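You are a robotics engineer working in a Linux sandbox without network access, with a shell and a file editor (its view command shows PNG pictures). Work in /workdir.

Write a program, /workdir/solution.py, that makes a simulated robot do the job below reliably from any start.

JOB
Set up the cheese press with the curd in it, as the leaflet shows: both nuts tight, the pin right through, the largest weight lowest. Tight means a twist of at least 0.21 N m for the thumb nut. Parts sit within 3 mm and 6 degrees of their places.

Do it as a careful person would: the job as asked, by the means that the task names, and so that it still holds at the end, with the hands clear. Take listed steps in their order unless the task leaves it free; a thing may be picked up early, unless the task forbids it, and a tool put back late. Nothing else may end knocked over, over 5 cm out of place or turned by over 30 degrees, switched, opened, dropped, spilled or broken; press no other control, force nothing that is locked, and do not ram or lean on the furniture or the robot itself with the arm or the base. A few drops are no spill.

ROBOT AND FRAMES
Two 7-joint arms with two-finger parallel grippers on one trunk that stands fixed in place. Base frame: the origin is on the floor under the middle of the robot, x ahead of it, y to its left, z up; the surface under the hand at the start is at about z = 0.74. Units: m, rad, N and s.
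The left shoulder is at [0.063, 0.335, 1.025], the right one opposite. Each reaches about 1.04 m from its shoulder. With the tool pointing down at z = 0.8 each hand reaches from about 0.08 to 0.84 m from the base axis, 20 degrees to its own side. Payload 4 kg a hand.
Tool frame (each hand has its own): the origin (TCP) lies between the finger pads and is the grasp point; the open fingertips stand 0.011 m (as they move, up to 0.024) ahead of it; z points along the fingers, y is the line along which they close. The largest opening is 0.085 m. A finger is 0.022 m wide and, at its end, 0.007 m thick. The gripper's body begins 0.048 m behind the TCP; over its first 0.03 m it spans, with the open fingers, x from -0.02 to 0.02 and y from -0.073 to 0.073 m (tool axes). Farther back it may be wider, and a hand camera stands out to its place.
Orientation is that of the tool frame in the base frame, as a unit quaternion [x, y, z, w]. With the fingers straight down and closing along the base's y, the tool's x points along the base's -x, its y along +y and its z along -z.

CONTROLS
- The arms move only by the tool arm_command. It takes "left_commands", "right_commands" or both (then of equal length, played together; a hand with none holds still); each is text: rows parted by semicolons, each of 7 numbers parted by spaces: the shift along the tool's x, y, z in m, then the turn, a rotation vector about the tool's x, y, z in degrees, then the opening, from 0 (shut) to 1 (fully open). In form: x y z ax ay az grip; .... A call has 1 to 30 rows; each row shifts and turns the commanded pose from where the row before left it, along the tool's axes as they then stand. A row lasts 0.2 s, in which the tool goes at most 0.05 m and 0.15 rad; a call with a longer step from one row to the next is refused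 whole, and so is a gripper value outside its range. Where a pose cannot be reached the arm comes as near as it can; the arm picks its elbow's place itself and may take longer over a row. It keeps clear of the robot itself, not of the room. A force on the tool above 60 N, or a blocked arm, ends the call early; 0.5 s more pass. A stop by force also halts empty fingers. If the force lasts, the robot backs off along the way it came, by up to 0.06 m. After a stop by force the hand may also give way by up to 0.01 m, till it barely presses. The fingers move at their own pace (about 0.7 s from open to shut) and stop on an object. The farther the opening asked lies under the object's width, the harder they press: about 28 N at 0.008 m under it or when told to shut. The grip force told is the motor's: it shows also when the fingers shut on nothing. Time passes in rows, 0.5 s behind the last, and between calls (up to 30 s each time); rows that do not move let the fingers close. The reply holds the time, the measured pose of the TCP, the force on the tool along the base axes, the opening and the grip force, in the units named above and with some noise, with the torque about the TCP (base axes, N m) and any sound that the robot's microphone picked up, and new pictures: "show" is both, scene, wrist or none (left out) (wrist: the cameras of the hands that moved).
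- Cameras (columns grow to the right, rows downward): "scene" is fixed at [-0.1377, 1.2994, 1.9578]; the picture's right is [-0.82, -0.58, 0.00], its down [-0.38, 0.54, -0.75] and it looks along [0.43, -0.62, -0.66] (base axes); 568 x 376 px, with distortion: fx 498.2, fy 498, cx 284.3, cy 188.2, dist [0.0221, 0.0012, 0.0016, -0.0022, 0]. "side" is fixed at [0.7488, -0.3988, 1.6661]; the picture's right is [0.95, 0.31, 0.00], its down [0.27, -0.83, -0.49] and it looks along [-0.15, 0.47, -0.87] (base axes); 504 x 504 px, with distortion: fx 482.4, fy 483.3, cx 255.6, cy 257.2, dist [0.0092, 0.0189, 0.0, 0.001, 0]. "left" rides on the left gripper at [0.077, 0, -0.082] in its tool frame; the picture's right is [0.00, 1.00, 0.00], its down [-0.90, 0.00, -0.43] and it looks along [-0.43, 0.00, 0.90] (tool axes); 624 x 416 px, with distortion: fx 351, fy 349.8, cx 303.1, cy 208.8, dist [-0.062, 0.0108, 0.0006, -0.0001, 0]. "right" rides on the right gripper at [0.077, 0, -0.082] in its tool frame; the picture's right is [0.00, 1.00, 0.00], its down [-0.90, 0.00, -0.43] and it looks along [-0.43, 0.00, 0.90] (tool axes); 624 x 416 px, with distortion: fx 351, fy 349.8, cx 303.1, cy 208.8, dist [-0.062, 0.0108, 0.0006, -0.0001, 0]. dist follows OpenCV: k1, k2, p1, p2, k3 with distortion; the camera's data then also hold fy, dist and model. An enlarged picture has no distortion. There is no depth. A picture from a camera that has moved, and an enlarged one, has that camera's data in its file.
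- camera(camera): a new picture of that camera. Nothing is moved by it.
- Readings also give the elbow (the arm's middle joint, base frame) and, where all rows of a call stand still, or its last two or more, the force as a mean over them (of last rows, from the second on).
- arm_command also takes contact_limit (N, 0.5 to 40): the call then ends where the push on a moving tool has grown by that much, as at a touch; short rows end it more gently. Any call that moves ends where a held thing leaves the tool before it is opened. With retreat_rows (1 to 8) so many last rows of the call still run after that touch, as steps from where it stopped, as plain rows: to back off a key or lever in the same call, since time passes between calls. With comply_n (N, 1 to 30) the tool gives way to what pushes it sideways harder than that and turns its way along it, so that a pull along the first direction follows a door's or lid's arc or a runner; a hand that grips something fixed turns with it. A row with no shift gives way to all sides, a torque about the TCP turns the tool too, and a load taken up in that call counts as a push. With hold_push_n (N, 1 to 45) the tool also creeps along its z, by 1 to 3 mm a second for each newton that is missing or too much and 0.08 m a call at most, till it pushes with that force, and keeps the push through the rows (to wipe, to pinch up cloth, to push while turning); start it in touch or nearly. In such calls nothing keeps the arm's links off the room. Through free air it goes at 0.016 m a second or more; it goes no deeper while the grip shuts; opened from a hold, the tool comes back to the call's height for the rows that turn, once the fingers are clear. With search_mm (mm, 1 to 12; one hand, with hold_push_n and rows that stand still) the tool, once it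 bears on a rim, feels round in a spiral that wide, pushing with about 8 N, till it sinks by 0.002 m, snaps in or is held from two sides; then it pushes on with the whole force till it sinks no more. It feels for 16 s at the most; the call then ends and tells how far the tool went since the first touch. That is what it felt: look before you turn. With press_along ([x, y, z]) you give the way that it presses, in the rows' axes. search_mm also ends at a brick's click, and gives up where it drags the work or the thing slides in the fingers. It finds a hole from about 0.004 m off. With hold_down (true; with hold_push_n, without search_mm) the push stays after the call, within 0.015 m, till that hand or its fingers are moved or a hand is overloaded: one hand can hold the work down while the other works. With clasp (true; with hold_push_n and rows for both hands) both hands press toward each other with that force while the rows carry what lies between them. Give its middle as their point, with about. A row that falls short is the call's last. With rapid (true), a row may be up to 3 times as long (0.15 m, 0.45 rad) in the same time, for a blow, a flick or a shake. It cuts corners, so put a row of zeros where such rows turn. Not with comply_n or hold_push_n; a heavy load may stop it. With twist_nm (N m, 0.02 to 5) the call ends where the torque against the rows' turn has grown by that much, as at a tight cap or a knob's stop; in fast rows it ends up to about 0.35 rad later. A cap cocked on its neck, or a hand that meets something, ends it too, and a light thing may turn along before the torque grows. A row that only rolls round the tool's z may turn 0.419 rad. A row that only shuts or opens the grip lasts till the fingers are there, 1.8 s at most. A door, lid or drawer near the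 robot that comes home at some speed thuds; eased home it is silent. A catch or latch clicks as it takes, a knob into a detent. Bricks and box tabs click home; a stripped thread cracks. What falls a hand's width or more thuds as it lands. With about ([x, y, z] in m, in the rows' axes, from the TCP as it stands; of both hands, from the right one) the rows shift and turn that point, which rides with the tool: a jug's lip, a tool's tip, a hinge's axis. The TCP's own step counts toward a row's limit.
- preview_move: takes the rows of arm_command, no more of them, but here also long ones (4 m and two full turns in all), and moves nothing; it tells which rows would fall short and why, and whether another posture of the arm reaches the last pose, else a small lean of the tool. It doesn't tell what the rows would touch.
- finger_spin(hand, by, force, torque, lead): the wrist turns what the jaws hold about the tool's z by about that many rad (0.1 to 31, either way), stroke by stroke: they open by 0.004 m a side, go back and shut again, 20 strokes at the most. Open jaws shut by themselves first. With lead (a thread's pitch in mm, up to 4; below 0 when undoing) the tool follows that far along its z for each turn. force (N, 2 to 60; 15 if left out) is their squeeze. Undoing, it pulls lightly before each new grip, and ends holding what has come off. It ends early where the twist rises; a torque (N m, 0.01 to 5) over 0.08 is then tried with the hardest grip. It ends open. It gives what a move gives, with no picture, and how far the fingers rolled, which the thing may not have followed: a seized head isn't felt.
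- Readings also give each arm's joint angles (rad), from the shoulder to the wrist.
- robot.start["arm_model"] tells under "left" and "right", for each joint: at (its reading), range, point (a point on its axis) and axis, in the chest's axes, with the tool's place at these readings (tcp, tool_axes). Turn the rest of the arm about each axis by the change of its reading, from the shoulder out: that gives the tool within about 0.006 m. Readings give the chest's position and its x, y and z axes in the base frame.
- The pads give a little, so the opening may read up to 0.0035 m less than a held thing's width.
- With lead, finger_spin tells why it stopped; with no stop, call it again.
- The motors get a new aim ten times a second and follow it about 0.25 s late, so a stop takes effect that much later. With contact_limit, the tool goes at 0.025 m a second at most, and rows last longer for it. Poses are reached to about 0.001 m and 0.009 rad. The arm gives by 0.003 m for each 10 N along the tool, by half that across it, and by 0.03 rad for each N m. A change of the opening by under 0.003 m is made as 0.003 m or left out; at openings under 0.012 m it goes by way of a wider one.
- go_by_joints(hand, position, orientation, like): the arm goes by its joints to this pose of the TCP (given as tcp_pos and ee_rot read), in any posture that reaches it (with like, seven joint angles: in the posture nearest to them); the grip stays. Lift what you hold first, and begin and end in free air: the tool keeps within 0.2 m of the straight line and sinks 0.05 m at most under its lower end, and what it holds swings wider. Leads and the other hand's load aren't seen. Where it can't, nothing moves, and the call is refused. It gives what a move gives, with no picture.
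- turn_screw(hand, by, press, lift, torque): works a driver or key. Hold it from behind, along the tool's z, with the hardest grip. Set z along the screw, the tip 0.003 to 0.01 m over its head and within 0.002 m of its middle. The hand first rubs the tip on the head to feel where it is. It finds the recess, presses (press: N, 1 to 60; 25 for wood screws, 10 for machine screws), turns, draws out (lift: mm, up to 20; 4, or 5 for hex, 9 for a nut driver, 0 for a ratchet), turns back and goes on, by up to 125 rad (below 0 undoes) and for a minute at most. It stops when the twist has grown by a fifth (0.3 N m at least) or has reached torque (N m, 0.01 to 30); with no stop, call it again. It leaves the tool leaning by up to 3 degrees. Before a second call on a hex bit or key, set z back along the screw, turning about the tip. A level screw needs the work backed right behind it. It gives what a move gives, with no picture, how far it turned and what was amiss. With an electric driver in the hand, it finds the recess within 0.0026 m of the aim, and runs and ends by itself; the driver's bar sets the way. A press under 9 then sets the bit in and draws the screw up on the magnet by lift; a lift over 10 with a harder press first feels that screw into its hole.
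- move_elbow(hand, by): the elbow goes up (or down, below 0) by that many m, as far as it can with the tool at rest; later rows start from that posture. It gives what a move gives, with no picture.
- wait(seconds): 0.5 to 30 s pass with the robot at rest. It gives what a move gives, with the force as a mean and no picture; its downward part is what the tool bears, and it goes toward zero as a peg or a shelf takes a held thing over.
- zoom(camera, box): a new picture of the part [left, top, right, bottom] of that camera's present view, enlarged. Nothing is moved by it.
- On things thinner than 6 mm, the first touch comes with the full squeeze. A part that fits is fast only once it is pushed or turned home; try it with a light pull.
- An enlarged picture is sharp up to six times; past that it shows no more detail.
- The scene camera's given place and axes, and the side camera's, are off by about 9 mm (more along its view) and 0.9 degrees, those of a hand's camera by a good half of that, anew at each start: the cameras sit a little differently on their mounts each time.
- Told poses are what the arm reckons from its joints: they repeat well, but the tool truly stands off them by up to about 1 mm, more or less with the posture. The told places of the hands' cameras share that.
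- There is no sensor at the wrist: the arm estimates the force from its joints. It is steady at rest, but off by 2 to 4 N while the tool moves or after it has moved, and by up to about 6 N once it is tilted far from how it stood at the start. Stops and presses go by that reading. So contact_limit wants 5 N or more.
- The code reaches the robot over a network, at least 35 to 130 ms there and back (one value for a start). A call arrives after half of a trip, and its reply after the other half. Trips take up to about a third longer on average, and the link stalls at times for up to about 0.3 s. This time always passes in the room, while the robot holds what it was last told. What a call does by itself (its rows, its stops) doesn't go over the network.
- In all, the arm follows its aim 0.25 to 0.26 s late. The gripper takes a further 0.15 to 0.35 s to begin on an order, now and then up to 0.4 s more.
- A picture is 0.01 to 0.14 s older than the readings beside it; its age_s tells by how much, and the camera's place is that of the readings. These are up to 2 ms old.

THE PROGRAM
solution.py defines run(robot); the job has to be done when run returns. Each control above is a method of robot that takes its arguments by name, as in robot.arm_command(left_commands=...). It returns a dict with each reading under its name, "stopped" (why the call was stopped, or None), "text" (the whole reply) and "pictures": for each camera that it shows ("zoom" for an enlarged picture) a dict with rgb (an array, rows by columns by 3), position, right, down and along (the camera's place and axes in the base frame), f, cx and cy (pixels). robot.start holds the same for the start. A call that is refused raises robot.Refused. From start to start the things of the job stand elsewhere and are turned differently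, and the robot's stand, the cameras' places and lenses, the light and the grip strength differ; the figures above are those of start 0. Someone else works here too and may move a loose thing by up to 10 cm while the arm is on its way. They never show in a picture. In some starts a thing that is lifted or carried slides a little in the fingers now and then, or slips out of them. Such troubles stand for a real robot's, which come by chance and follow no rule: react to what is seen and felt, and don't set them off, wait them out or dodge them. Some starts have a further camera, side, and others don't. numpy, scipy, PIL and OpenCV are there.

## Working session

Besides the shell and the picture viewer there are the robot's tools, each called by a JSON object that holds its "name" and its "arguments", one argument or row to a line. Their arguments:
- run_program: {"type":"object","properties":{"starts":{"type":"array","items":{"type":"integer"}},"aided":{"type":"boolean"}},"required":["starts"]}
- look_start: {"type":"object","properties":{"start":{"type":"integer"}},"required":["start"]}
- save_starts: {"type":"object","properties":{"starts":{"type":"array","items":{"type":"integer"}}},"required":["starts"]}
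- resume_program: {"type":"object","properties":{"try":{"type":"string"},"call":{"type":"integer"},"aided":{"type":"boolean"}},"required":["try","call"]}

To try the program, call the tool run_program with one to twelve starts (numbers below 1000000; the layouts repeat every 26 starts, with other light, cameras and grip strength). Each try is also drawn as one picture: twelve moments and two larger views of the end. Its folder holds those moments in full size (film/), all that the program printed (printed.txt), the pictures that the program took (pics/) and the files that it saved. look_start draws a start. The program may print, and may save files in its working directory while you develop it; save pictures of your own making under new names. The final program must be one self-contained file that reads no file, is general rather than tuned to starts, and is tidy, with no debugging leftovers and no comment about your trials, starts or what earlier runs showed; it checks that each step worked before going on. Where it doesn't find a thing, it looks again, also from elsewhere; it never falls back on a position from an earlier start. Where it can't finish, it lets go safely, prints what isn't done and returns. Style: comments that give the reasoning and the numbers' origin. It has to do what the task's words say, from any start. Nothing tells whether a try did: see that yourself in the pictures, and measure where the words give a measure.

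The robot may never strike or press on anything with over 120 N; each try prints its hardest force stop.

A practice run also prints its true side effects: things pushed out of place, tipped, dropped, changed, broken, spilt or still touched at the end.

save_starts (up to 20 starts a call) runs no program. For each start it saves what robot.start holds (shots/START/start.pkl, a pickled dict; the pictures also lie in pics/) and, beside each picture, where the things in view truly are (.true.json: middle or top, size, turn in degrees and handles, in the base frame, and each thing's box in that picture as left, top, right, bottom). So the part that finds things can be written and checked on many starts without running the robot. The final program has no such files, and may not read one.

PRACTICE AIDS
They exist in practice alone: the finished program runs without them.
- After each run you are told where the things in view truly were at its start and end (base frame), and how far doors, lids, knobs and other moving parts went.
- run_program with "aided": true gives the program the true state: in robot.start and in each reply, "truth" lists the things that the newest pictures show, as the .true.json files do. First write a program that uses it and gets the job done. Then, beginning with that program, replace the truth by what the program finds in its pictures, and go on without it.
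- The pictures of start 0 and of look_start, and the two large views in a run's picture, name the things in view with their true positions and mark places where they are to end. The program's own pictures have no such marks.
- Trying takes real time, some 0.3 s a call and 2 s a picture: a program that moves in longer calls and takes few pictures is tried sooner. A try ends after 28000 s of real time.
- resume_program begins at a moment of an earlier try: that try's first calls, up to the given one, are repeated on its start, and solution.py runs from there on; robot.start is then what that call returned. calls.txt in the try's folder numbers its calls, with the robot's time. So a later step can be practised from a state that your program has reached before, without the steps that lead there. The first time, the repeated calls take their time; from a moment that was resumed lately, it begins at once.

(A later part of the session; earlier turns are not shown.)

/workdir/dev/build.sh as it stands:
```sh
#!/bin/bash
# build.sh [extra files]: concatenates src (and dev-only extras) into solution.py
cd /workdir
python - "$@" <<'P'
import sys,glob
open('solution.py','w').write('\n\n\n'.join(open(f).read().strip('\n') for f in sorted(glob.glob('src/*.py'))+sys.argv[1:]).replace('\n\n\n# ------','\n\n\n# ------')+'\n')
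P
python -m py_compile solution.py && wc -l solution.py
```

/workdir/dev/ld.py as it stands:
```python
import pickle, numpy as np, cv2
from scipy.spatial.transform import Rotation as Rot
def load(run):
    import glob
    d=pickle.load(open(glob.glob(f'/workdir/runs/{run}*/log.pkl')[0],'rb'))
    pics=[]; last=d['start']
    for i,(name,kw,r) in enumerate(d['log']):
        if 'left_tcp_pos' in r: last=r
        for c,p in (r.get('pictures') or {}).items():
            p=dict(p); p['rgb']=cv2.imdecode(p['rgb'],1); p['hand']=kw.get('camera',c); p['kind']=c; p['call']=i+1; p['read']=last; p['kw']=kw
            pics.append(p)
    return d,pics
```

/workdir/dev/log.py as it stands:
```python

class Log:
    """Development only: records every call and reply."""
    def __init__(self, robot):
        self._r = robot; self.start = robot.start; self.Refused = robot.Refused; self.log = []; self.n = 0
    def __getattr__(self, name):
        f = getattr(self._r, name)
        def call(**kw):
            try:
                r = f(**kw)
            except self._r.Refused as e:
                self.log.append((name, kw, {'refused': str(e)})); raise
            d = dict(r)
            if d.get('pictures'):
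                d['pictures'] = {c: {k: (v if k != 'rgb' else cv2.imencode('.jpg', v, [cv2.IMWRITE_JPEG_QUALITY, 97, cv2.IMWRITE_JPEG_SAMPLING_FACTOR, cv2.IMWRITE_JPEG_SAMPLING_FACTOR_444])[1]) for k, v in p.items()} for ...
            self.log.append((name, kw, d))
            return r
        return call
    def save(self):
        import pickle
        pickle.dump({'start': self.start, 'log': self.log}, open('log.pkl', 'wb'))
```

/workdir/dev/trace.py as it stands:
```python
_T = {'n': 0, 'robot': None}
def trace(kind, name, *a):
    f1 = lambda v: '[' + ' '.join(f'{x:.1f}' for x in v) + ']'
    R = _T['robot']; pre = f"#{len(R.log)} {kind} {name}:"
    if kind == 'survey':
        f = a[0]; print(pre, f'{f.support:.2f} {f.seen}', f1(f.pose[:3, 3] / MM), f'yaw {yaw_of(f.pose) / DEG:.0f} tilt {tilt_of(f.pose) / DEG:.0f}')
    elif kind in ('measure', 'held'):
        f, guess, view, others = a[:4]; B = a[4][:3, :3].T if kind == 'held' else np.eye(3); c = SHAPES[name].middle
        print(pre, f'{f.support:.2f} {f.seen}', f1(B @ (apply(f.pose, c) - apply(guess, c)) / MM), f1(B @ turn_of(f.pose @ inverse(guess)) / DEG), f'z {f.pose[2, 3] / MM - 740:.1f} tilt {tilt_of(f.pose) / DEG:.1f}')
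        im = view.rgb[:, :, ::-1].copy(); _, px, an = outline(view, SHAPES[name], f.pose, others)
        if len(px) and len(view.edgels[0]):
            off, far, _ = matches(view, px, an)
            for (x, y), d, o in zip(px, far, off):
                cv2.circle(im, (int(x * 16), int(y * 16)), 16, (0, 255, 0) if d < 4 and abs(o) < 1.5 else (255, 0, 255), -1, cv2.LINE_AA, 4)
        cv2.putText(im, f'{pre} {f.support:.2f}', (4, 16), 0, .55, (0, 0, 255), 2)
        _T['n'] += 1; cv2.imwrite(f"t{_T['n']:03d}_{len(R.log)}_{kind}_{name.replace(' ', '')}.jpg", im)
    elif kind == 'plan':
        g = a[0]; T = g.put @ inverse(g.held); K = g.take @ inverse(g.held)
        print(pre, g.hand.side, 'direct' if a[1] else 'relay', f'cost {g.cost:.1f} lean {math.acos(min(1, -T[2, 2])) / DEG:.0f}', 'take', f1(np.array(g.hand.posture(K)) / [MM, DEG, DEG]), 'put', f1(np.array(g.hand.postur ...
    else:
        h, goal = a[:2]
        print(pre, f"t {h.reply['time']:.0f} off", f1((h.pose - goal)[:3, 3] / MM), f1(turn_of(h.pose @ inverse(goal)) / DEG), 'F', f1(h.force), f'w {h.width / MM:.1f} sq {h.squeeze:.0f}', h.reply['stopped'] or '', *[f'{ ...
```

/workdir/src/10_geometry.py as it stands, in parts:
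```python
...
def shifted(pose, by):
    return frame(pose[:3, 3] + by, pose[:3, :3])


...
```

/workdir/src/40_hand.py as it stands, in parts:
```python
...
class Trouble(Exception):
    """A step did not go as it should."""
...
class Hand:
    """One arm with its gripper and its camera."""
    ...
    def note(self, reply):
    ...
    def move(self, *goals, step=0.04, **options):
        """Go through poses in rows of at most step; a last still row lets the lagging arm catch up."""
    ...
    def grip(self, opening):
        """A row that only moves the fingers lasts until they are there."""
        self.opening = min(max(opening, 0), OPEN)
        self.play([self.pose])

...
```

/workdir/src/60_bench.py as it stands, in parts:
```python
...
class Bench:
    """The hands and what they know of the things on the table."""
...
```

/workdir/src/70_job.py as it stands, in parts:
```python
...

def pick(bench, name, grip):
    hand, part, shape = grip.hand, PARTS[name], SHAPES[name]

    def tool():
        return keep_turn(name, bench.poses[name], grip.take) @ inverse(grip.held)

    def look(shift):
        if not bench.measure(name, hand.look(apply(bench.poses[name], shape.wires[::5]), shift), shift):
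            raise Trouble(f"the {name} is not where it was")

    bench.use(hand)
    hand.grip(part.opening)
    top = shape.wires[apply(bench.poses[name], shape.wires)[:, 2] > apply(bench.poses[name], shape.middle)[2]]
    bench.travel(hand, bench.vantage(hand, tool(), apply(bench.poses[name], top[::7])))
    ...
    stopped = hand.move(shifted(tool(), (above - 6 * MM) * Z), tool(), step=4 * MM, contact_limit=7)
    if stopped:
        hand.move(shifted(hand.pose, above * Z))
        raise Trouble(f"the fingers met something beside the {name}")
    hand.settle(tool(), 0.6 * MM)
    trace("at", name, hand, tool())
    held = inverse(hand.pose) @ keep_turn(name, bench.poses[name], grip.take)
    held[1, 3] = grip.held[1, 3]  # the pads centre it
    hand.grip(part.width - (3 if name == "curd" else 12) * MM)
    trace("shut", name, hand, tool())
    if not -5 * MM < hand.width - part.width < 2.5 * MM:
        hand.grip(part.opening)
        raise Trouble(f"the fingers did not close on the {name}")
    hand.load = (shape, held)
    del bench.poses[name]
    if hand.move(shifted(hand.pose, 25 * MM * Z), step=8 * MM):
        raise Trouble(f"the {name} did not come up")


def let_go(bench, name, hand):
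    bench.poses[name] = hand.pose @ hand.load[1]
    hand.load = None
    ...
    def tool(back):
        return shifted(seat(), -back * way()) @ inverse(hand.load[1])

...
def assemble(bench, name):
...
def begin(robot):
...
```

View /workdir/start0/pics/000_side.png

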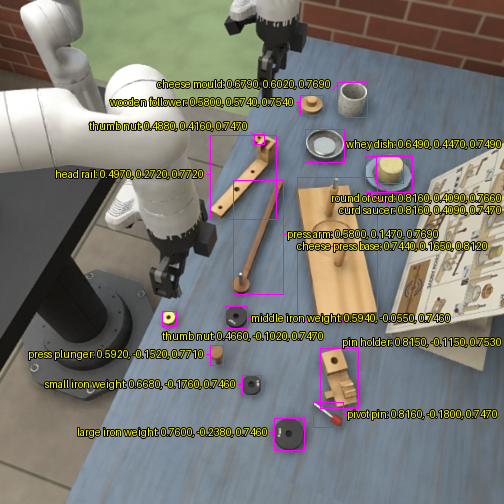

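```bash
cd /workdir; head -5 runs/015_start19/calls.txt | cut -c1-200; tail -22 runs/015_start19/calls.txt | cut -c1-160; ls runs/015_start19; tail -30 runs/015_start19/solution.py; python - <<'P'
import sys; sys.path.insert(0,'dev')
from ld import *
d,p=load('013_start19')
for i in (33,34,44,67): print(d['log'][i][0], d['log'][i][2]['text'][:1500]); print()
P
```

```text
1 0.1 s zoom
2 0.1 s zoom
3 1.5 s arm_command
4 1.6 s zoom
5 1.6 s zoom
100 166.9 s wait
101 168.0 s wait
102 169.0 s wait
103 170.0 s arm_command
104 171.0 s wait
105 172.1 s wait
106 173.1 s wait
107 174.2 s wait
108 175.2 s wait
109 176.2 s wait
110 177.6 s arm_command
111 178.6 s wait
112 179.7 s wait
113 180.7 s wait
114 181.8 s wait
115 182.8 s wait
116 183.9 s wait
117 183.9 s zoom
118 185.3 s arm_command
119 186.6 s arm_command
120 187.4 s arm_command
121 187.4 s zoom
calls.txt
film
film.png
pics
printed.txt
solution.py
def run(robot):
    for w in (56,53,50,47):
        r=robot.arm_command(left_commands=f"0 0 0 0 0 0 {w/85}")
        o=[r]+[robot.wait(seconds=0.5) for k in range(6)]
        print(w, ' '.join(f"{x['left_gripper_width']*1000:.1f}/{x['left_grasp_force']:.1f}" for x in o))
    r=robot.arm_command(left_commands=";".join([f"0 0 -0.004 0 0 0 {w/85}"]*4))
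    o=[r]+[robot.wait(seconds=0.5) for k in range(6)]
    print(w, ' '.join(f"{x['left_gripper_width']*1000:.1f}/{x['left_grasp_force']:.1f}" for x in o))
    robot.zoom(camera='left',box=[150,150,465,360])
    r=robot.arm_command(left_commands=";".join([f"0 0 0.004 0 0 0 {w/85}"]*4))
    r=robot.arm_command(left_commands=f"0 0 0 0 0 0 {72/85}")
    r=robot.arm_command(left_commands=f"0 0 -0.04 0 0 0 {72/85}")
    robot.zoom(camera='left',box=[150,100,465,310])
arm_command time: 82.2
left_tcp_pos: [0.4614, 0.3305, 0.7723]
left_ee_rot: [0.924, -0.384, 0.001, 0.0]
left_ft_force: [0.4, -0.9, 1.2]
left_wrist_torque: [0.11, 0.02, 0.21]
left_gripper_width: 0.014
left_grasp_force: 0.1
left_joint angles: [-0.021, 0.649, -0.021, 2.007, 0.024, 0.482, 0.77]
left_elbow: [0.3139, 0.3411, 1.36]
right_tcp_pos: [0.3224, -0.5608, 1.0545]
right_ee_rot: [0.981, -0.195, -0.002, 0.0]
right_ft_force: [1.6, -0.4, 1.0]
right_wrist_torque: [-0.02, 0.29, -0.14]
right_gripper_width: 0.085
right_grasp_force: 0.0
right_joint angles: [-0.148, 0.113, 0.654, 1.73, -0.07, 1.325, 0.422]
right_elbow: [0.11, -0.3439, 1.442]
left joints allow a turn about the tool's z of: [3.316, -4.887]
chest position: [0.0001, -0.0003, 1.0248]
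chest axes: [[1.0, 0.0, 0.0], [0.0, 1.0, 0.0], [0.0, 0.0, 1.0]]

arm_command time: 83.3
left_tcp_pos: [0.4612, 0.3308, 0.7723]
left_ee_rot: [0.925, -0.38, -0.001, -0.001]
left_ft_force: [-0.2, -1.0, 1.1]
left_mean force: [0.0, -0.93, 1.13]
left_wrist_torque: [0.16, -0.05, 0.22]
left_gripper_width: 0.0043
left_grasp_force: 19.2
left_joint angles: [-0.014, 0.651, -0.014, 2.005, 0.024, 0.489, 0.761]
left_elbow: [0.3149, 0.339, 1.3601]
right_tcp_pos: [0.3225, -0.5608, 1.0545]
right_ee_rot: [0.981, -0.195, -0.002, 0.0]
right_ft_force: [1.7, -0.5, 0.6]
right_mean force: [1.64, -0.53, 0.71]
right_wrist_torque: [-0.01, 0.31, -0.11]
right_gripper_width: 0.085
right_grasp_force: 0.1
right_joint angles: [-0.148, 0.113, 0.654, 1.73, -0.07, 1.325, 0.422]
right_elbow: [0.11, -0.3439, 1.442]
left joints allow a turn about the tool's z of: [3.316, -4.887]
chest position: [0.0001, -0.0003, 1.0248]
chest axes: [[1.0, 0.0, 0.0], [0.0, 1.0, 0.0], [0.0, 0.0, 1.0]]

arm_command time: 96.9
left_tcp_pos: [0.6364, 0.0871, 0.7874]
left_ee_rot: [0.711, -0.703, -0.009, -0.002]
left_ft_force: [-0.8, -0.1, 3.5]
left_wrist_torque: [-0.17, -0.11, 0.25]
left_gripper_width: 0.0043
left_grasp_force: 18.8
left_joint angles: [0.311, 1.021, -0.211, 1.066, 0.215, 1.089, 1.033]
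left_elbow: [0.4029, 0.2259, 1.2461]
right_tcp_pos: [0.3224, -0.5608, 1.0545]
right_ee_rot: [0.981, -0.195, -0.002, -0.001]
right_ft_force: [1.9, 0.7, -0.6]
right_wrist_torque: [-0.09, 0.34, -0.07]
right_gripper_width: 0.085
right_grasp_force: 0.0
right_joint angles: [-0.148, 0.113, 0.654, 1.73, -0.07, 1.325, 0.422]
right_elbow: [0.11, -0.3439, 1.442]
left joints allow a turn about the tool's z of: [2.269, -4.712]
chest position: [0.0001, -0.0003, 1.0248]
chest axes: [[1.0, 0.0, 0.0], [0.0, 1.0, 0.0], [0.0, 0.0, 1.0]]

arm_command time: 127.5
left_tcp_pos: [0.591, 0.0866, 0.811]
left_ee_rot: [0.869, -0.494, 0.0, 0.001]
left_ft_force: [-0.7, 0.0, 5.7]
left_wrist_torque: [0.01, 0.02, 0.16]
left_gripper_width: 0.0667
left_grasp_force: 21.4
left_joint angles: [0.38, 0.88, -0.093, 1.281, 0.084, 0.988, 0.548]
left_elbow: [0.3633, 0.2149, 1.2939]
right_tcp_pos: [0.3222, -0.5609, 1.0545]
right_ee_rot: [0.981, -0.195, -0.002, -0.001]
right_ft_force: [1.4, 0.2, -0.2]
right_wrist_torque: [-0.06, 0.19, -0.05]
right_gripper_width: 0.085
right_grasp_force: 0.0
right_joint angles: [-0.148, 0.113, 0.654, 1.731, -0.07, 1.325, 0.424]
right_elbow: [0.11, -0.3439, 1.442]
left joints allow a turn about the tool's z of: [2.967, -4.189]
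chest position: [-0.0, -0.0003, 1.0248]
chest axes: [[1.0, 0.0, 0.0001], [0.0, 1.0, 0.0], [-0.0001, 0.0, 1.0]]
```

```bash
cd /workdir; cat > dev/x_job.py <<'E'
def snapshot(bench, robot, name):
    import pickle, copy
    keys = ('mount', 'told_mount', 'opening', 'lens', 'picture_size', 'shoulder', 'roll_sign')
    _T.setdefault('snaps', {})[name] = dict(call=robot.offset + len(robot.log), bench={k: copy.deepcopy(v) for k, v in vars(bench).items() if k not in ('hands', 'robot')},
        hands=[{**{k: getattr(h, k) for k in keys}, 'side': h.side, 'load': h.load and ([n for n, s in SHAPES.items() if s is h.load[0]][0], h.load[1])} for h in bench.hands], mem=copy.deepcopy(_T.get('mem')))
    pickle.dump(_T['snaps'], open('snaps.pkl', 'wb'))

def restore(robot):
    import pickle
    name, s = pickle.load(open('/workdir/dev/resume.pkl', 'rb'))
    bench = Bench.__new__(Bench); vars(bench).update(s['bench']); bench.hands = []; bench.robot = robot
    for d in s['hands']:
        h = Hand.__new__(Hand); vars(h).update(d); h.robot = robot; h.note(robot.start)
        h.load = d['load'] and (SHAPES[d['load'][0]], d['load'][1]); bench.hands.append(h)
    robot.offset = s['call']; _T['mem'] = s.get('mem')
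    return bench, name

def run(robot):
    robot = _T['robot'] = Log(robot)
    try:
        names = list(PARTS)
        if robot.start.get('pictures') and robot.start['time'] < 0.05:
            bench = begin(robot)
        else:
            bench, name = restore(robot)
            if name not in names:
                return experiment(bench, name)
            names = names[names.index(name):]
        for name in names:
            snapshot(bench, robot, name)
            assemble(bench, name)
    except Trouble as e:
        print('TROUBLE', e)
    finally:
        robot.save()
E
cat > dev/x_exp.py <<'E'
def screw_on(bench, name, hand, tool):
    _T['mem'] = (name, hand.side, tool(0))
    snapshot(bench, _T['robot'], 'screw ' + name)
    raise Trouble('nut')
E
cat > dev/rs.py <<'E'
import sys,pickle,glob
run=glob.glob(f'/workdir/runs/{sys.argv[1]}*')[0]
S=pickle.load(open(run+'/snaps.pkl','rb'))
if len(sys.argv)<3: print({k:v['call'] for k,v in S.items()})
else:
    pickle.dump((sys.argv[2],S[sys.argv[2]]),open('/workdir/dev/resume.pkl','wb')); print('resume',run.split('/')[-1],'call',S[sys.argv[2]]['call'])
E
python - <<'P'
import re
s=open('dev/log.py').read().replace('self.n = 0','self.offset = 0'); open('dev/log.py','w').write(s)
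s=open('dev/trace.py').read().replace('len(R.log)','R.offset + len(R.log)'); open('dev/trace.py','w').write(s)
s=open('src/70_job.py').read()
s=s.replace('''    hand.grip(part.width - (3 if name == "curd" else 12) * MM)
    trace("shut", name, hand, tool())
    if not -5 * MM < hand.width - part.width < 2.5 * MM:
''','''    hand.grip(part.width - (9 if name == "curd" else 12) * MM)
    trace("shut", name, hand, tool())
    if name != "curd" and not -5 * MM < hand.width - part.width < 2.5 * MM:
''')
open('src/70_job.py','w').write(s)
P
cat > dev/b <<'E'
#!/bin/bash
/workdir/dev/build.sh dev/log.py dev/trace.py dev/x_job.py dev/x_exp.py
E
chmod +x dev/b; dev/b
```

```text
1431 solution.py
```

{"name": "run_program", "arguments": {
  "starts": [19]
}}

```text
start 19: the program ran to its end; ended at 154 s after 76 calls; force stops 0; side effects: none; picture: runs/016_start19/film.png
truly, at the start (base frame, m): cheese press base middle [0.591, 0.068, 0.812], turned -89.0 degrees; whey dish middle [0.43, 0.298, 0.749], turned -109.0 degrees; cheese mould middle [0.508, 0.432, 0.769], turned -152.0 degrees; round of curd middle [0.646, 0.33, 0.766], turned -88.0 degrees; wooden follower middle [0.725, 0.497, 0.754], turned 39.0 degrees; head rail middle [0.421, 0.078, 0.772], turned -86.0 degrees; press plunger middle [0.722, 0.068, 0.771], turned 133.0 degrees; press arm middle [0.48, 0.047, 0.769], turned -90.0 degrees; pivot pin middle [0.723, -0.26, 0.747], turned 88.0 degrees; large iron weight middle [0.594, -0.369, 0.746], turned -68.0 degrees; middle iron weight middle [0.558, -0.239, 0.746], turned -150.0 degrees; small iron weight middle [0.469, -0.288, 0.746], turned 111.0 degrees; thumb nut middle [0.359, 0.079, 0.747], turned -35.0 degrees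; thumb nut middle [0.571, -0.131, 0.747], turned -126.0 degrees; curd saucer middle [0.646, 0.33, 0.747], turned -88.0 degrees; pin holder middle [0.652, -0.21, 0.753], turned -90.0 degrees
truly, at the end (base frame, m): cheese press base middle [0.591, 0.068, 0.812], turned -89.0 degrees; whey dish middle [0.591, 0.087, 0.764], turned -139.0 degrees; cheese mould middle [0.592, 0.088, 0.788], turned 164.0 degrees; round of curd middle [0.646, 0.33, 0.766], turned -92.0 degrees; wooden follower middle [0.725, 0.497, 0.754], turned 39.0 degrees; head rail middle [0.421, 0.078, 0.772], turned -86.0 degrees; press plunger middle [0.722, 0.068, 0.771], turned 133.0 degrees; press arm middle [0.48, 0.047, 0.769], turned -90.0 degrees; pivot pin middle [0.723, -0.26, 0.747], turned 88.0 degrees; large iron weight middle [0.594, -0.369, 0.746], turned -68.0 degrees; middle iron weight middle [0.558, -0.239, 0.746], turned -150.0 degrees; small iron weight middle [0.469, -0.288, 0.746], turned 111.0 degrees; thumb nut middle [0.359, 0.079, 0.747], turned -35.0 degrees; thumb nut middle [0.571, -0.131, 0.747], turned -126.0 degrees; curd saucer middle [0.646, 0.33, 0.747], turned -88.0 degrees; leaflet middle [0.874, 0.086, 0.873], turned -93.0 degrees
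 0
#26 survey plunger: 0.76 894 [722.0 68.0 740.0] yaw 0 tilt 0
#26 survey first nut: 0.73 1215 [570.1 -130.9 740.0] yaw 0 tilt 0
#26 survey second nut: 0.66 455 [359.4 79.7 740.0] yaw 0 tilt 0
#26 survey small weight: 0.67 725 [468.8 -288.2 740.0] yaw 0 tilt 0
#26 survey pin: 0.51 1307 [735.0 -262.7 740.9] yaw 178 tilt 86
#26 plan dish: left direct cost 0.6 lean 0 take [418.6 29.5 72.4] put [630.9 60.3 80.2]
#30 measure dish: 0.65 1046 [-0.3 -0.1 0.0] [0.0 0.0 0.0] z 0.0 tilt 0.0
#32 measure dish: 0.64 823 [-0.3 0.2 0.0] [0.0 0.0 0.0] z 0.0 tilt 0.0
#33 at dish: t 88 off [-0.2 0.2 0.2] [0.1 -0.1 0.2] F [0.0 -0.4 3.2] w 14.0 sq 0 
#34 shut dish: t 89 off [-0.3 0.4 0.2] [0.1 -0.1 0.1] F [-0.1 -0.4 3.2] w 3.1 sq 18 
#37 held dish: 0.81 688 [-0.7 -0.2 0.3] [0.8 -0.9 -0.0] z 128.6 tilt 1.0
#37 measure base: 0.79 391 [1.1 -0.2 0.0] [0.0 0.0 -0.3] z 0.0 tilt 0.0
#39 held dish: 0.87 379 [0.1 0.0 0.3] [-0.0 1.8 -0.0] z 30.8 tilt 1.8
#43 over dish: t 100 off [0.2 0.3 -0.1] [0.0 0.2 -0.2] F [-0.4 -0.7 -0.4] w 3.1 sq 18 
#44 in dish: t 102 off [0.5 -0.2 1.2] [0.2 -0.4 0.3] F [0.5 -0.1 3.1] w 3.1 sq 18  1.2
#47 measure dish: 0.76 464 [0.3 -0.4 0.0] [0.0 0.0 0.0] z 15.0 tilt 0.0
#47 plan mould: left direct cost 0.0 lean 0 take [466.2 37.8 -92.1] put [591.9 56.3 -85.6]
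#51 measure mould: 0.82 780 [-0.3 -0.6 0.0] [0.0 0.0 0.0] z 0.0 tilt 0.0
#53 measure mould: 0.75 796 [-0.1 -0.1 0.0] [0.0 0.0 0.0] z 0.0 tilt 0.0
#54 at mould: t 121 off [0.0 0.2 0.5] [-0.1 -0.2 -0.0] F [-1.1 -0.5 2.2] w 81.1 sq 0 
#55 shut mould: t 123 off [0.0 0.3 0.6] [-0.2 -0.0 -0.0] F [-1.1 -0.5 2.3] w 65.9 sq 22 
#58 held mould: 0.76 446 [0.0 -0.1 -0.4] [-0.0 -0.1 -0.0] z 120.5 tilt 0.3
#58 measure dish: 0.87 762 [0.2 0.3 0.0] [0.0 0.0 0.0] z 15.0 tilt 0.0
#60 held mould: 0.68 447 [-0.1 0.1 0.1] [-0.2 0.1 -0.0] z 35.7 tilt 0.3
#64 over mould: t 134 off [-0.5 -0.9 0.2] [0.1 -0.2 0.1] F [0.4 0.1 0.1] w 65.9 sq 22 
#65 in mould: t 136 off [0.6 -0.1 1.2] [-0.1 0.0 0.1] F [-1.1 -0.7 4.4] w 65.9 sq 22  1.2
#68 measure mould: 0.78 708 [0.6 -0.1 0.0] [0.0 0.0 0.0] z 19.0 tilt 0.0
#68 plan curd: left direct cost 0.0 lean 0 take [591.6 54.5 60.1] put [592.6 56.5 64.5]
#71 measure curd: 0.90 316 [-0.2 -0.2 0.0] [0.0 0.0 0.0] z 5.0 tilt 0.0
#73 measure curd: 0.89 316 [0.2 -0.1 0.0] [0.0 0.0 0.0] z 5.0 tilt 0.0
#74 at curd: t 150 off [-0.4 0.1 -0.3] [0.0 -0.2 -0.0] F [1.2 -1.3 2.1] w 72.5 sq 0 
#75 shut curd: t 151 off [-0.0 0.2 0.4] [0.0 -0.2 -0.0] F [1.2 -1.4 3.6] w 49.5 sq 6 
TROUBLE the curd did not come up
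```

```bash
cd /workdir; python - <<'P'
import sys; sys.path.insert(0,'dev')
from ld import *
d,p=load('016_start19')
for i in (74,75): print(d['log'][i][0], d['log'][i][1], d['log'][i][2]['stopped'], [l for l in d['log'][i][2]['text'].split('\n') if not l.startswith('right')]); print()
P
grep -v "^#" runs/015_start19/printed.txt; grep -v "^#" runs/014_start19/printed.txt
```

```text
arm_command {'left_commands': '0.00000 0.00000 0.00000 0.00000 0.00000 0.00000 0.55294'} None ['time: 151.2', 'left_tcp_pos: [0.6465, 0.3303, 0.7932]', 'left_ee_rot: [0.866, -0.5, 0.001, -0.001]', 'left_ft_force: [1.2, -1.4, 3.6]', 'left_mean force: [1.13, -1.26, 2.55]', 'left_wrist_torque: [0.15, 0.08, 0.12]', 'left_gripper_width: 0.0495', 'left_grasp_force: 5.6', 'left_joint angles: [-0.01, 0.902, -0.016, 1.29, 0.017, 0.948, 1.038]', 'left_elbow: [0.3899, 0.339, 1.2861]', "left joints allow a turn about the tool's z of: [2.618, -4.712]", 'chest position: [0.0001, -0.0003, 1.0248]', 'chest axes: [[1.0, 0.0, 0.0], [0.0, 1.0, 0.0], [0.0, 0.0, 1.0]]']

arm_command {'left_commands': '0.00000 -0.00002 -0.00625 0.00000 0.00000 0.00000 0.55294; 0.00000 -0.00002 -0.00625 0.00000 0.00000 0.00000 0.55294; 0.00000 -0.00002 -0.00625 0.00000 0.00000 0.00000 0.55294; 0.00000 -0.00002 -0.00625 0.00000 0.00000 0.00000 0.55294; 0.00000 0.00000 0.00000 0.00000 0.00000 0.00000 0.55294'} stopped in row 5 (left hand): the held thing left the tool; the commanded pose is now the measured one ['time: 153.5', 'left_tcp_pos: [0.6464, 0.3304, 0.8179]', 'left_ee_rot: [0.866, -0.5, 0.001, -0.002]', 'left_ft_force: [1.5, -2.2, -1.7]', 'left_wrist_torque: [0.24, 0.28, -0.02]', 'left_gripper_width: 0.0484', 'left_grasp_force: 0.0', 'left_joint angles: [-0.012, 0.867, -0.019, 1.274, 0.017, 0.997, 1.038]', 'left_elbow: [0.381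, 0.339, 1.2969]', "left joints allow a turn about the tool's z of: [2.618, -4.712]", 'chest position: [0.0001, -0.0003, 1.0248]', 'chest axes: [[1.0, 0.0, 0.0], [0.0, 1.0, 0.0], [0.0, 0.0, 1.0]]', 'stopped in row 5 (left hand): the held thing left the tool; the commanded pose is now the measured one']

56 56.2/0.1 56.2/0.1 56.2/0.0 56.2/0.1 56.2/0.0 56.2/0.0 56.2/0.0
53 53.4/1.5 53.4/1.0 53.4/1.0 53.4/0.6 53.4/1.1 53.4/0.7 53.4/0.9
50 50.7/2.8 50.7/2.5 50.7/2.0 50.7/2.2 50.7/2.2 50.7/2.5 50.7/2.5
47 48.0/4.7 46.8/0.1 48.8/3.9 48.8/3.4 48.8/3.3 48.8/3.2 48.8/3.1
47 48.4/4.0 48.4/3.2 48.4/3.4 48.4/3.3 48.4/3.2 48.4/3.2 48.4/3.7
/workdir/runs/014_start19 True ['pictures', 'arm_model'] []
55 0.0554 0.4 0.0554 0.4
52 0.053 2.5 0.0523 1.1
49 0.0445 10.6 0.0589 0.4
time: 157.3
left_tcp_pos: [0.646, 0.3306, 0.8085]
left_ee_rot: [0.609, 0.793, 0.0, -0.001]
left_ft_force: [0.3, -0.6, -2.6]
left_wrist_torque: [0.03, -0.03, -0.07]
left_gripper_width: 0.0495
left_grasp_force: 1.9
left_joint angles: [0.267, 0.923, 0.536, 1.293, -0.485, 1.054, -1.499]
left_elbow: [0.3871, 0.247, 1.276]
right_tcp_pos: [0.3223, -0.5608, 1.0547]
right_ee_rot: [0.981, -0.195, -0.002, 0.0]
right_ft_force: [1.4, 0.5, 0.2]
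right_wrist_torque: [-0.07, 0.2, -0.14]
right_gripper_width: 0.085
right_grasp_force: 0.1
right_joint angles: [-0.148, 0.113, 0.654, 1.731, -0.07, 1.325, 0.424]
right_elbow: [0.1099, -0.344, 1.442]
left joints allow a turn about the tool's z of: [5.411, -1.745]
chest position: [0.0001, -0.0003, 1.0248]
chest axes: [[1.0, 0.0, 0.0], [0.0, 1.0, 0.0], [0.0, 0.0, 1.0]]
```

```bash
cd /workdir; ls runs/016_start19/film; python dev/rs.py 016; ls runs/015_start19/pics runs/014_start19/pics | tail -20; cat shots/19/pics/*scene*.true.json | python -c "
import json,sys
d=json.load(sys.stdin)
for t in (d if isinstance(d,list) else d.get('things',d)):
    print(t)
" | cut -c1-330
```

```text
00_0s.png
01_19s.png
02_26s.png
03_38s.png
04_77s.png
05_83s.png
06_96s.png
07_102s.png
08_114s.png
09_130s.png
10_137s.png
11_154s.png
{'dish': 26, 'mould': 47, 'curd': 68}
runs/014_start19/pics:
109_zoom.json
109_zoom.png

runs/015_start19/pics:
140_zoom.json
140_zoom.png
144_zoom.json
144_zoom.png
{'name': 'cheese press base', 'centre': [0.591, 0.068, 0.812], 'size': [0.32, 0.12, 0.145], 'yaw': -89.0, 'tilt': 0, 'foot_top_z': [0.74, 0.885], 'box': [252, 126, 369, 238]}
{'name': 'whey dish', 'centre': [0.43, 0.298, 0.749], 'size': [0.094, 0.094, 0.018], 'yaw': -109.0, 'tilt': 0, 'foot_top_z': [0.74, 0.758], 'box': [295, 259, 344, 306]}
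{'name': 'cheese mould', 'centre': [0.508, 0.432, 0.769], 'size': [0.067, 0.067, 0.058], 'yaw': -152.0, 'tilt': 0, 'foot_top_z': [0.74, 0.798], 'box': [222, 282, 262, 332]}
{'name': 'round of curd', 'centre': [0.646, 0.33, 0.766], 'size': [0.056, 0.056, 0.042], 'yaw': -88.0, 'tilt': 0, 'foot_top_z': [0.745, 0.787], 'box': [207, 220, 236, 253]}
{'name': 'wooden follower', 'centre': [0.725, 0.497, 0.754], 'size': [0.058, 0.058, 0.028], 'yaw': 39.0, 'tilt': 0, 'foot_top_z': [0.74, 0.768], 'box': [118, 266, 150, 295]}
{'name': 'head rail', 'centre': [0.421, 0.078, 0.772], 'size': [0.219, 0.032, 0.065], 'yaw': -86.0, 'tilt': 0, 'foot_top_z': [0.74, 0.805], 'box': [348, 179, 403, 253]}
{'name': 'press plunger', 'centre': [0.722, 0.068, 0.771], 'size': [0.024, 0.024, 0.062], 'yaw': 133.0, 'tilt': 0, 'foot_top_z': [0.74, 0.802], 'box': [264, 139, 274, 163]}
{'name': 'press arm', 'centre': [0.48, 0.047, 0.769], 'size': [0.297, 0.036, 0.058], 'yaw': -90.0, 'tilt': 0, 'foot_top_z': [0.74, 0.798], 'box': [323, 146, 395, 239]}
{'name': 'pivot pin', 'centre': [0.723, -0.26, 0.747], 'size': [0.015, 0.06, 0.015], 'yaw': 88.0, 'tilt': 0, 'foot_top_z': [0.74, 0.755]}
{'name': 'large iron weight', 'centre': [0.594, -0.369, 0.746], 'size': [0.054, 0.051, 0.012], 'yaw': -68.0, 'tilt': 0, 'foot_top_z': [0.74, 0.752], 'box': [386, 87, 406, 100]}
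{'name': 'middle iron weight', 'centre': [0.558, -0.239, 0.746], 'size': [0.045, 0.043, 0.012], 'yaw': -150.0, 'tilt': 0, 'foot_top_z': [0.74, 0.752], 'box': [378, 114, 395, 127]}
{'name': 'small iron weight', 'centre': [0.469, -0.288, 0.746], 'size': [0.037, 0.035, 0.012], 'yaw': 111.0, 'tilt': 0, 'foot_top_z': [0.74, 0.752], 'box': [418, 116, 432, 128]}
{'name': 'thumb nut', 'centre': [0.359, 0.079, 0.747], 'size': [0.028, 0.028, 0.014], 'yaw': -35.0, 'tilt': 0, 'foot_top_z': [0.74, 0.754], 'box': [396, 219, 411, 232]}
{'name': 'thumb nut', 'centre': [0.571, -0.131, 0.747], 'size': [0.028, 0.028, 0.014], 'yaw': -126.0, 'tilt': 0, 'foot_top_z': [0.74, 0.754], 'box': [358, 134, 369, 144]}
{'name': 'curd saucer', 'centre': [0.646, 0.33, 0.747], 'size': [0.11, 0.11, 0.014], 'yaw': -88.0, 'tilt': 0, 'foot_top_z': [0.74, 0.754], 'box': [195, 221, 249, 264]}
{'name': 'pin holder', 'centre': [0.652, -0.21, 0.753], 'size': [0.1, 0.056, 0.026], 'yaw': -90.0, 'tilt': 0, 'foot_top_z': [0.74, 0.766], 'box': [337, 100, 363, 126]}
```

View /workdir/runs/016_start19/film.png

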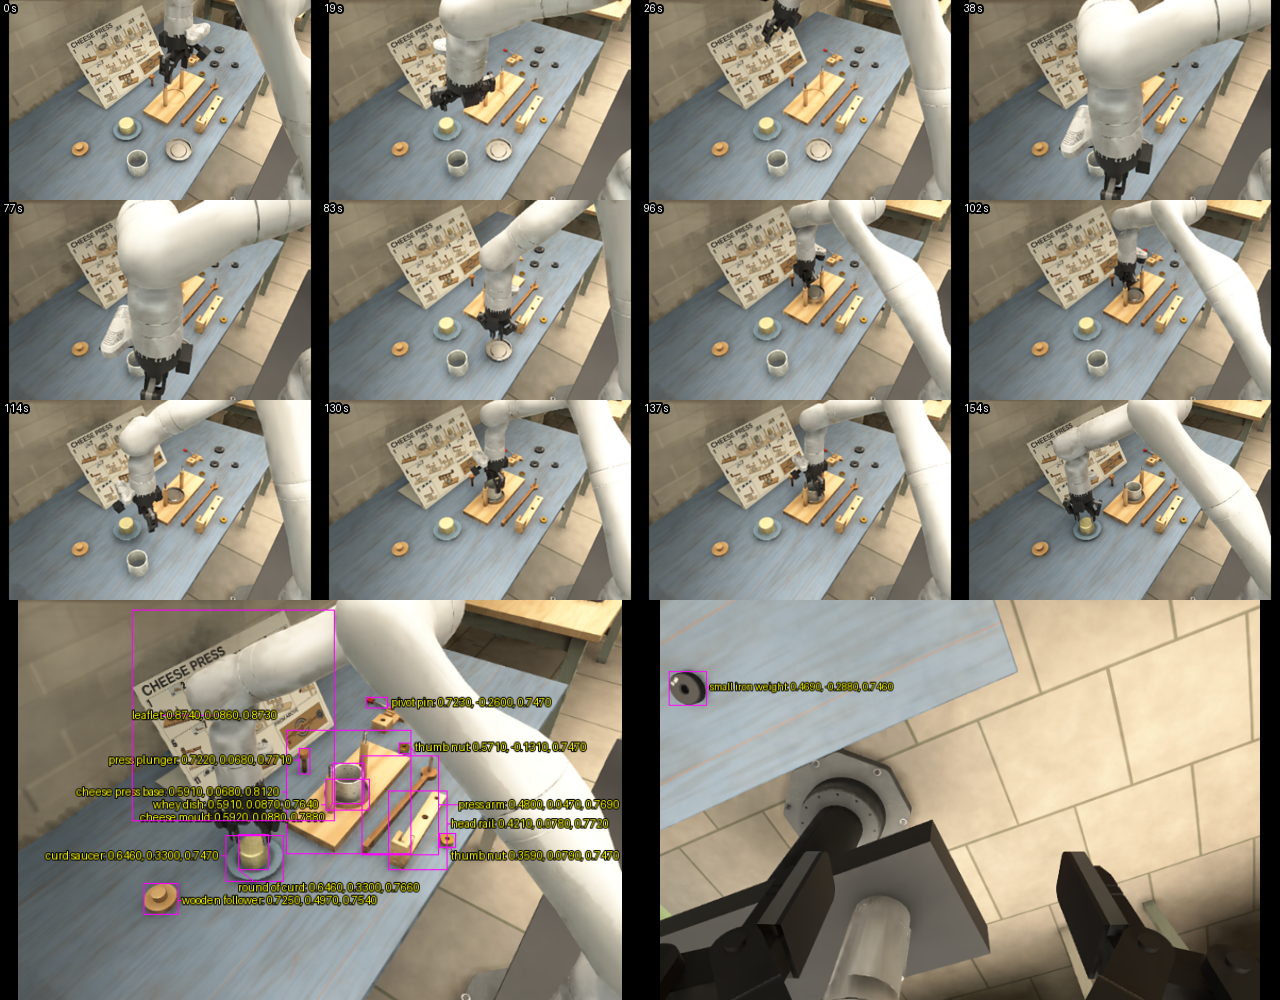

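```bash
cd /workdir; cat > solution.py <<'E'
def run(robot):
    def go(rows,w): return robot.arm_command(left_commands=";".join(f"{r} {w/85}" for r in rows))
    def show(tag,o): print(tag,' '.join(f"{x['left_gripper_width']*1000:.1f}/{x['left_grasp_force']:.1f}/{x['left_ft_force'][2]:.0f}"+('!' if x['stopped'] else '') for x in o))
    z="0 0 0 0 0 0"
    for seq in ([47],[50],[48.5],[53,50],[50,47],[45]):
        for w in seq:
            show(f'shut {w}',[go([z],w)]+[robot.wait(seconds=0.5) for k in range(4)])
        z0=robot.wait(seconds=0.5)['left_tcp_pos'][2]
        o=[go(["0 0 -0.005 0 0 0"]*2+[z],w)]+[robot.wait(seconds=0.5) for k in range(4)]
        show('  up',o)
        go([f"0 0 {(o[-1]['left_tcp_pos'][2]-0.7932)/2} 0 0 0"]*2+[z],w)
        go([z],72)
E
```

```text
(no output)
```

{"name": "resume_program", "arguments": {
  "try": "016_start19",
  "call": 74
}}

```text
start 19: the program ran to its end; ended at 248 s after 88 calls; force stops 0; side effects: none; picture: runs/017_start19/film.png
truly, at the start (base frame, m): cheese press base middle [0.591, 0.068, 0.812], turned -89.0 degrees; whey dish middle [0.43, 0.298, 0.749], turned -109.0 degrees; cheese mould middle [0.508, 0.432, 0.769], turned -152.0 degrees; round of curd middle [0.646, 0.33, 0.766], turned -88.0 degrees; wooden follower middle [0.725, 0.497, 0.754], turned 39.0 degrees; head rail middle [0.421, 0.078, 0.772], turned -86.0 degrees; press plunger middle [0.722, 0.068, 0.771], turned 133.0 degrees; press arm middle [0.48, 0.047, 0.769], turned -90.0 degrees; pivot pin middle [0.723, -0.26, 0.747], turned 88.0 degrees; large iron weight middle [0.594, -0.369, 0.746], turned -68.0 degrees; middle iron weight middle [0.558, -0.239, 0.746], turned -150.0 degrees;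 small iron weight middle [0.469, -0.288, 0.746], turned 111.0 degrees; thumb nut middle [0.359, 0.079, 0.747], turned -35.0 degrees; thumb nut middle [0.571, -0.131, 0.747], turned -126.0 degrees; curd saucer middle [0.646, 0.33, 0.747], turned -88.0 degrees; pin holder middle [0.652, -0.21, 0.753], turned -90.0 degrees
truly, at the end (base frame, m): cheese press base middle [0.591, 0.068, 0.812], turned -89.0 degrees; whey dish middle [0.591, 0.087, 0.764], turned -139.0 degrees; cheese mould middle [0.592, 0.088, 0.788], turned 164.0 degrees; round of curd middle [0.646, 0.33, 0.766], turned -91.0 degrees; wooden follower middle [0.725, 0.497, 0.754], turned 39.0 degrees; head rail middle [0.421, 0.078, 0.772], turned -86.0 degrees; press plunger middle [0.722, 0.068, 0.771], turned 133.0 degrees; press arm middle [0.48, 0.047, 0.769], turned -90.0 degrees; pivot pin middle [0.723, -0.26, 0.747], turned 88.0 degrees; large iron weight middle [0.594, -0.369, 0.746], turned -68.0 degrees; middle iron weight middle [0.558, -0.239, 0.746], turned -150.0 degrees; small iron weight middle [0.469, -0.288, 0.746], turned 111.0 degrees; thumb nut middle [0.359, 0.079, 0.747], turned -35.0 degrees; thumb nut middle [0.571, -0.131, 0.747], turned -126.0 degrees; curd saucer middle [0.646, 0.33, 0.747], turned -88.0 degrees; leaflet middle [0.874, 0.086, 0.873], turned -93.0 degrees
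shut 47 49.5/5.5/4 48.4/5.5/4 48.8/4.6/4 48.8/4.8/4 48.8/5.3/4
  up 48.4/4.3/-2 48.4/4.4/-2 48.4/4.1/-2 48.4/4.2/-2 48.4/4.3/-2
shut 50 50.7/3.4/4 50.7/2.4/4 50.7/3.3/4 50.7/2.4/4 50.7/3.3/4
  up 50.7/1.7/-2 50.7/2.0/-2 50.7/2.3/-2 50.7/2.1/-2 50.7/2.5/-2
shut 48.5 49.9/3.6/2 49.9/3.5/2 49.9/4.3/2 49.9/3.9/2 49.9/3.1/2
  up 49.9/2.9/-2 49.9/3.4/-2 49.9/3.5/-2 49.9/3.0/-2 49.9/3.4/-2
shut 53 53.4/1.1/2 53.0/1.0/2 53.0/0.9/2 53.0/0.7/2 53.0/1.2/2
shut 50 50.7/3.5/4 50.7/3.4/4 50.7/3.3/4 50.7/3.0/4 50.7/3.2/4
  up 50.3/2.6/-2 50.3/2.4/-2 50.3/2.6/-2 50.3/2.6/-2 50.3/2.5/-2
shut 50 51.1/4.5/4 50.7/2.6/3 50.7/3.3/3 50.7/3.6/3 50.7/3.0/3
shut 47 48.4/4.8/2 48.4/4.5/2 48.4/4.8/2 48.4/4.5/2 48.4/4.7/2
  up 48.4/3.9/-2 48.4/4.7/-2 48.4/4.5/-2 48.4/4.3/-2 48.4/4.7/-2
shut 45 47.6/5.5/4 47.6/6.6/4 47.6/6.5/4 47.6/5.6/4 47.6/6.3/4
  up 47.2/5.4/-3 47.2/5.7/-3 47.2/5.6/-3 47.2/5.5/-3 47.2/5.9/-3
```

```bash
cd /workdir; python - <<'P'
s=open('src/70_job.py').read()
s=s.replace('(9 if name == "curd" else 12)','(8 if name == "curd" else 12)')
s=s.replace('''    hand.load = (shape, held)
    del bench.poses[name]
    if hand.move(shifted(hand.pose, 25 * MM * Z), step=8 * MM):
        raise Trouble(f"the {name} did not come up")
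''','''    if hand.move(shifted(hand.pose, 25 * MM * Z), step=8 * MM):
        hand.grip(part.opening)
        raise Trouble(f"the {name} did not come up")
    hand.load = (shape, held)
    del bench.poses[name]
''')
s=s.replace('''        pick(bench, name, grip)
        if direct:''','''        try:
            pick(bench, name, grip)
        except Trouble as trouble:
            print(trouble)
            continue
        if direct:''')
open('src/70_job.py','w').write(s)
P
dev/b; python dev/rs.py 016 curd
```

```text
1436 solution.py
resume 016_start19 call 68
```

{"name": "resume_program", "arguments": {
  "try": "016_start19",
  "call": 68
}}

```text
start 19: the program ran to its end; ended at 209 s after 45 calls; force stops 0; side effects: curd follower is still touched; picture: runs/018_start19/film.png
truly, at the start (base frame, m): cheese press base middle [0.591, 0.068, 0.812], turned -89.0 degrees; whey dish middle [0.43, 0.298, 0.749], turned -109.0 degrees; cheese mould middle [0.508, 0.432, 0.769], turned -152.0 degrees; round of curd middle [0.646, 0.33, 0.766], turned -88.0 degrees; wooden follower middle [0.725, 0.497, 0.754], turned 39.0 degrees; head rail middle [0.421, 0.078, 0.772], turned -86.0 degrees; press plunger middle [0.722, 0.068, 0.771], turned 133.0 degrees; press arm middle [0.48, 0.047, 0.769], turned -90.0 degrees; pivot pin middle [0.723, -0.26, 0.747], turned 88.0 degrees; large iron weight middle [0.594, -0.369, 0.746], turned -68.0 degrees; middle iron weight middle [0.558, -0.239, 0.746], turned -150.0 degrees; small iron weight middle [0.469, -0.288, 0.746], turned 111.0 degrees; thumb nut middle [0.359, 0.079, 0.747], turned -35.0 degrees; thumb nut middle [0.571, -0.131, 0.747], turned -126.0 degrees; curd saucer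 middle [0.646, 0.33, 0.747], turned -88.0 degrees; pin holder middle [0.652, -0.21, 0.753], turned -90.0 degrees
truly, at the end (base frame, m): cheese press base middle [0.591, 0.068, 0.812], turned -89.0 degrees; whey dish middle [0.591, 0.087, 0.764], turned -139.0 degrees; cheese mould middle [0.594, 0.095, 0.791], turned 167.0 degrees; round of curd middle [0.594, 0.094, 0.785], turned -115.0 degrees; wooden follower middle [0.653, 0.112, 0.863], turned -5.0 degrees; head rail middle [0.421, 0.078, 0.772], turned -86.0 degrees; press plunger middle [0.722, 0.068, 0.771], turned 133.0 degrees; press arm middle [0.48, 0.047, 0.769], turned -90.0 degrees; pivot pin middle [0.723, -0.26, 0.747], turned 88.0 degrees; large iron weight middle [0.594, -0.369, 0.746], turned -68.0 degrees; middle iron weight middle [0.558, -0.239, 0.746], turned -150.0 degrees; small iron weight middle [0.469, -0.288, 0.746], turned 111.0 degrees; thumb nut middle [0.359, 0.079, 0.747], turned -35.0 degrees; thumb nut middle [0.571, -0.131, 0.747], turned -126.0 degrees; leaflet middle [0.874, 0.086, 0.873], turned -93.0 degrees; curd saucer middle [0.646, 0.33, 0.747], turned -88.0 degrees
#68 plan curd: left direct cost 0.0 lean 0 take [591.6 54.5 60.1] put [592.6 56.5 64.5]
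#71 measure curd: 0.90 316 [-0.2 -0.0 0.0] [0.0 0.0 0.0] z 5.0 tilt 0.0
#73 measure curd: 0.93 316 [-0.1 -0.3 0.0] [0.0 0.0 0.0] z 5.0 tilt 0.0
#77 at curd: t 153 off [0.1 -0.4 0.6] [0.0 -0.2 -0.0] F [0.1 -1.2 -0.1] w 72.5 sq 0 
#78 shut curd: t 155 off [0.7 -0.6 1.5] [0.0 -0.2 -0.0] F [0.0 -1.2 1.9] w 48.8 sq 7 
the curd did not come up
#80 plan curd: left direct cost 0.0 lean 0 take [591.3 54.4 -105.0] put [592.6 56.5 -100.5]
#84 measure curd: 0.57 315 [1.5 1.0 0.0] [0.0 0.0 0.0] z 5.0 tilt 0.0
#86 measure curd: 0.66 316 [0.1 -0.3 0.0] [0.0 0.0 0.0] z 5.0 tilt 0.0
#88 at curd: t 171 off [0.2 -0.1 -0.2] [0.1 -0.1 0.1] F [-0.7 0.0 0.0] w 72.2 sq 0 
#89 shut curd: t 172 off [0.3 -0.1 0.3] [0.2 -0.1 0.2] F [-0.5 -0.2 1.6] w 49.5 sq 4 
#92 held curd: 0.55 237 [-6.9 -0.3 7.6] [0.6 -5.3 -0.0] z 124.4 tilt 5.5
#92 measure mould: 0.71 708 [0.2 0.1 0.0] [0.0 0.0 0.0] z 19.0 tilt 0.0
#94 held curd: 0.54 237 [-0.4 -0.0 0.3] [0.1 -0.4 -0.0] z 88.9 tilt 0.6
#98 over curd: t 183 off [0.9 0.4 0.5] [-0.2 -0.3 -0.3] F [0.0 -1.3 0.1] w 49.1 sq 2 
#99 in curd: t 186 off [-0.7 -0.3 -0.7] [0.0 0.1 0.2] F [-0.3 -0.2 1.5] w 49.1 sq 3  -0.7
#102 measure curd: 0.42 131 [3.4 3.5 0.0] [0.0 0.0 0.0] z 24.0 tilt 0.0
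curd not seen on its seat
#102 plan follower: left direct cost 0.2 lean 0 take [689.0 71.5 89.2] put [598.9 60.6 94.5]
#106 measure follower: 0.93 433 [-0.6 -0.4 0.0] [0.0 0.0 0.0] z 0.0 tilt 0.0
#108 measure follower: 0.93 391 [0.1 -0.0 0.0] [0.0 0.0 0.0] z 0.0 tilt 0.0
#109 at follower: t 203 off [0.0 0.4 -0.3] [0.1 0.1 0.1] F [-0.1 -0.7 2.2] w 42.1 sq 0 
#110 shut follower: t 204 off [0.1 0.4 -0.2] [0.1 0.1 0.1] F [0.0 -0.7 2.3] w 26.1 sq 22 
#113 held follower: 0.76 278 [-0.2 -0.1 -0.1] [-0.2 -0.3 0.0] z 108.5 tilt 0.5
#113 measure mould: 0.33 704 [3.2 2.9 0.0] [0.0 0.0 0.0] z 19.0 tilt 0.0
TROUBLE the mould is not where it was
```

```bash
cd /workdir; cat > dev/tg.py <<'E'
import sys,glob,cv2,numpy as np
run=glob.glob(f'/workdir/runs/{sys.argv[1]}*')[0]
fs=[]
for a in sys.argv[2:]:
    fs+=sorted(glob.glob(f'{run}/t{int(a):03d}_*.jpg')) if a.isdigit() else sorted(glob.glob(f'{run}/{a}'))
ims=[cv2.resize(cv2.imread(f),(624,416),interpolation=cv2.INTER_AREA) for f in fs]
cols=2 if len(ims)<=4 else 3
if cols==3: ims=[cv2.resize(i,(500,333),interpolation=cv2.INTER_AREA) for i in ims]
cols=min(cols,len(ims))
while len(ims)%cols: ims.append(np.zeros_like(ims[0]))
cv2.imwrite('/workdir/dev/v.png',np.vstack([np.hstack(ims[i:i+cols]) for i in range(0,len(ims),cols)])); print([f.split('/')[-1] for f in fs])
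E
ls runs/018_start19/*.jpg | xargs -n1 basename | tr '\n' ' '; python dev/tg.py 018 3 4 5 7 8 12
```

```text
t001_71_measure_curd.jpg t002_73_measure_curd.jpg t003_84_measure_curd.jpg t004_86_measure_curd.jpg t005_92_held_curd.jpg t006_92_measure_mould.jpg t007_94_held_curd.jpg t008_102_measure_curd.jpg t009_106_measure_follower.jpg t010_108_measure_follower.jpg t011_113_held_follower.jpg t012_113_measure_mould.jpg ['t003_84_measure_curd.jpg', 't004_86_measure_curd.jpg', 't005_92_held_curd.jpg', 't007_94_held_curd.jpg', 't008_102_measure_curd.jpg', 't012_113_measure_mould.jpg']
```

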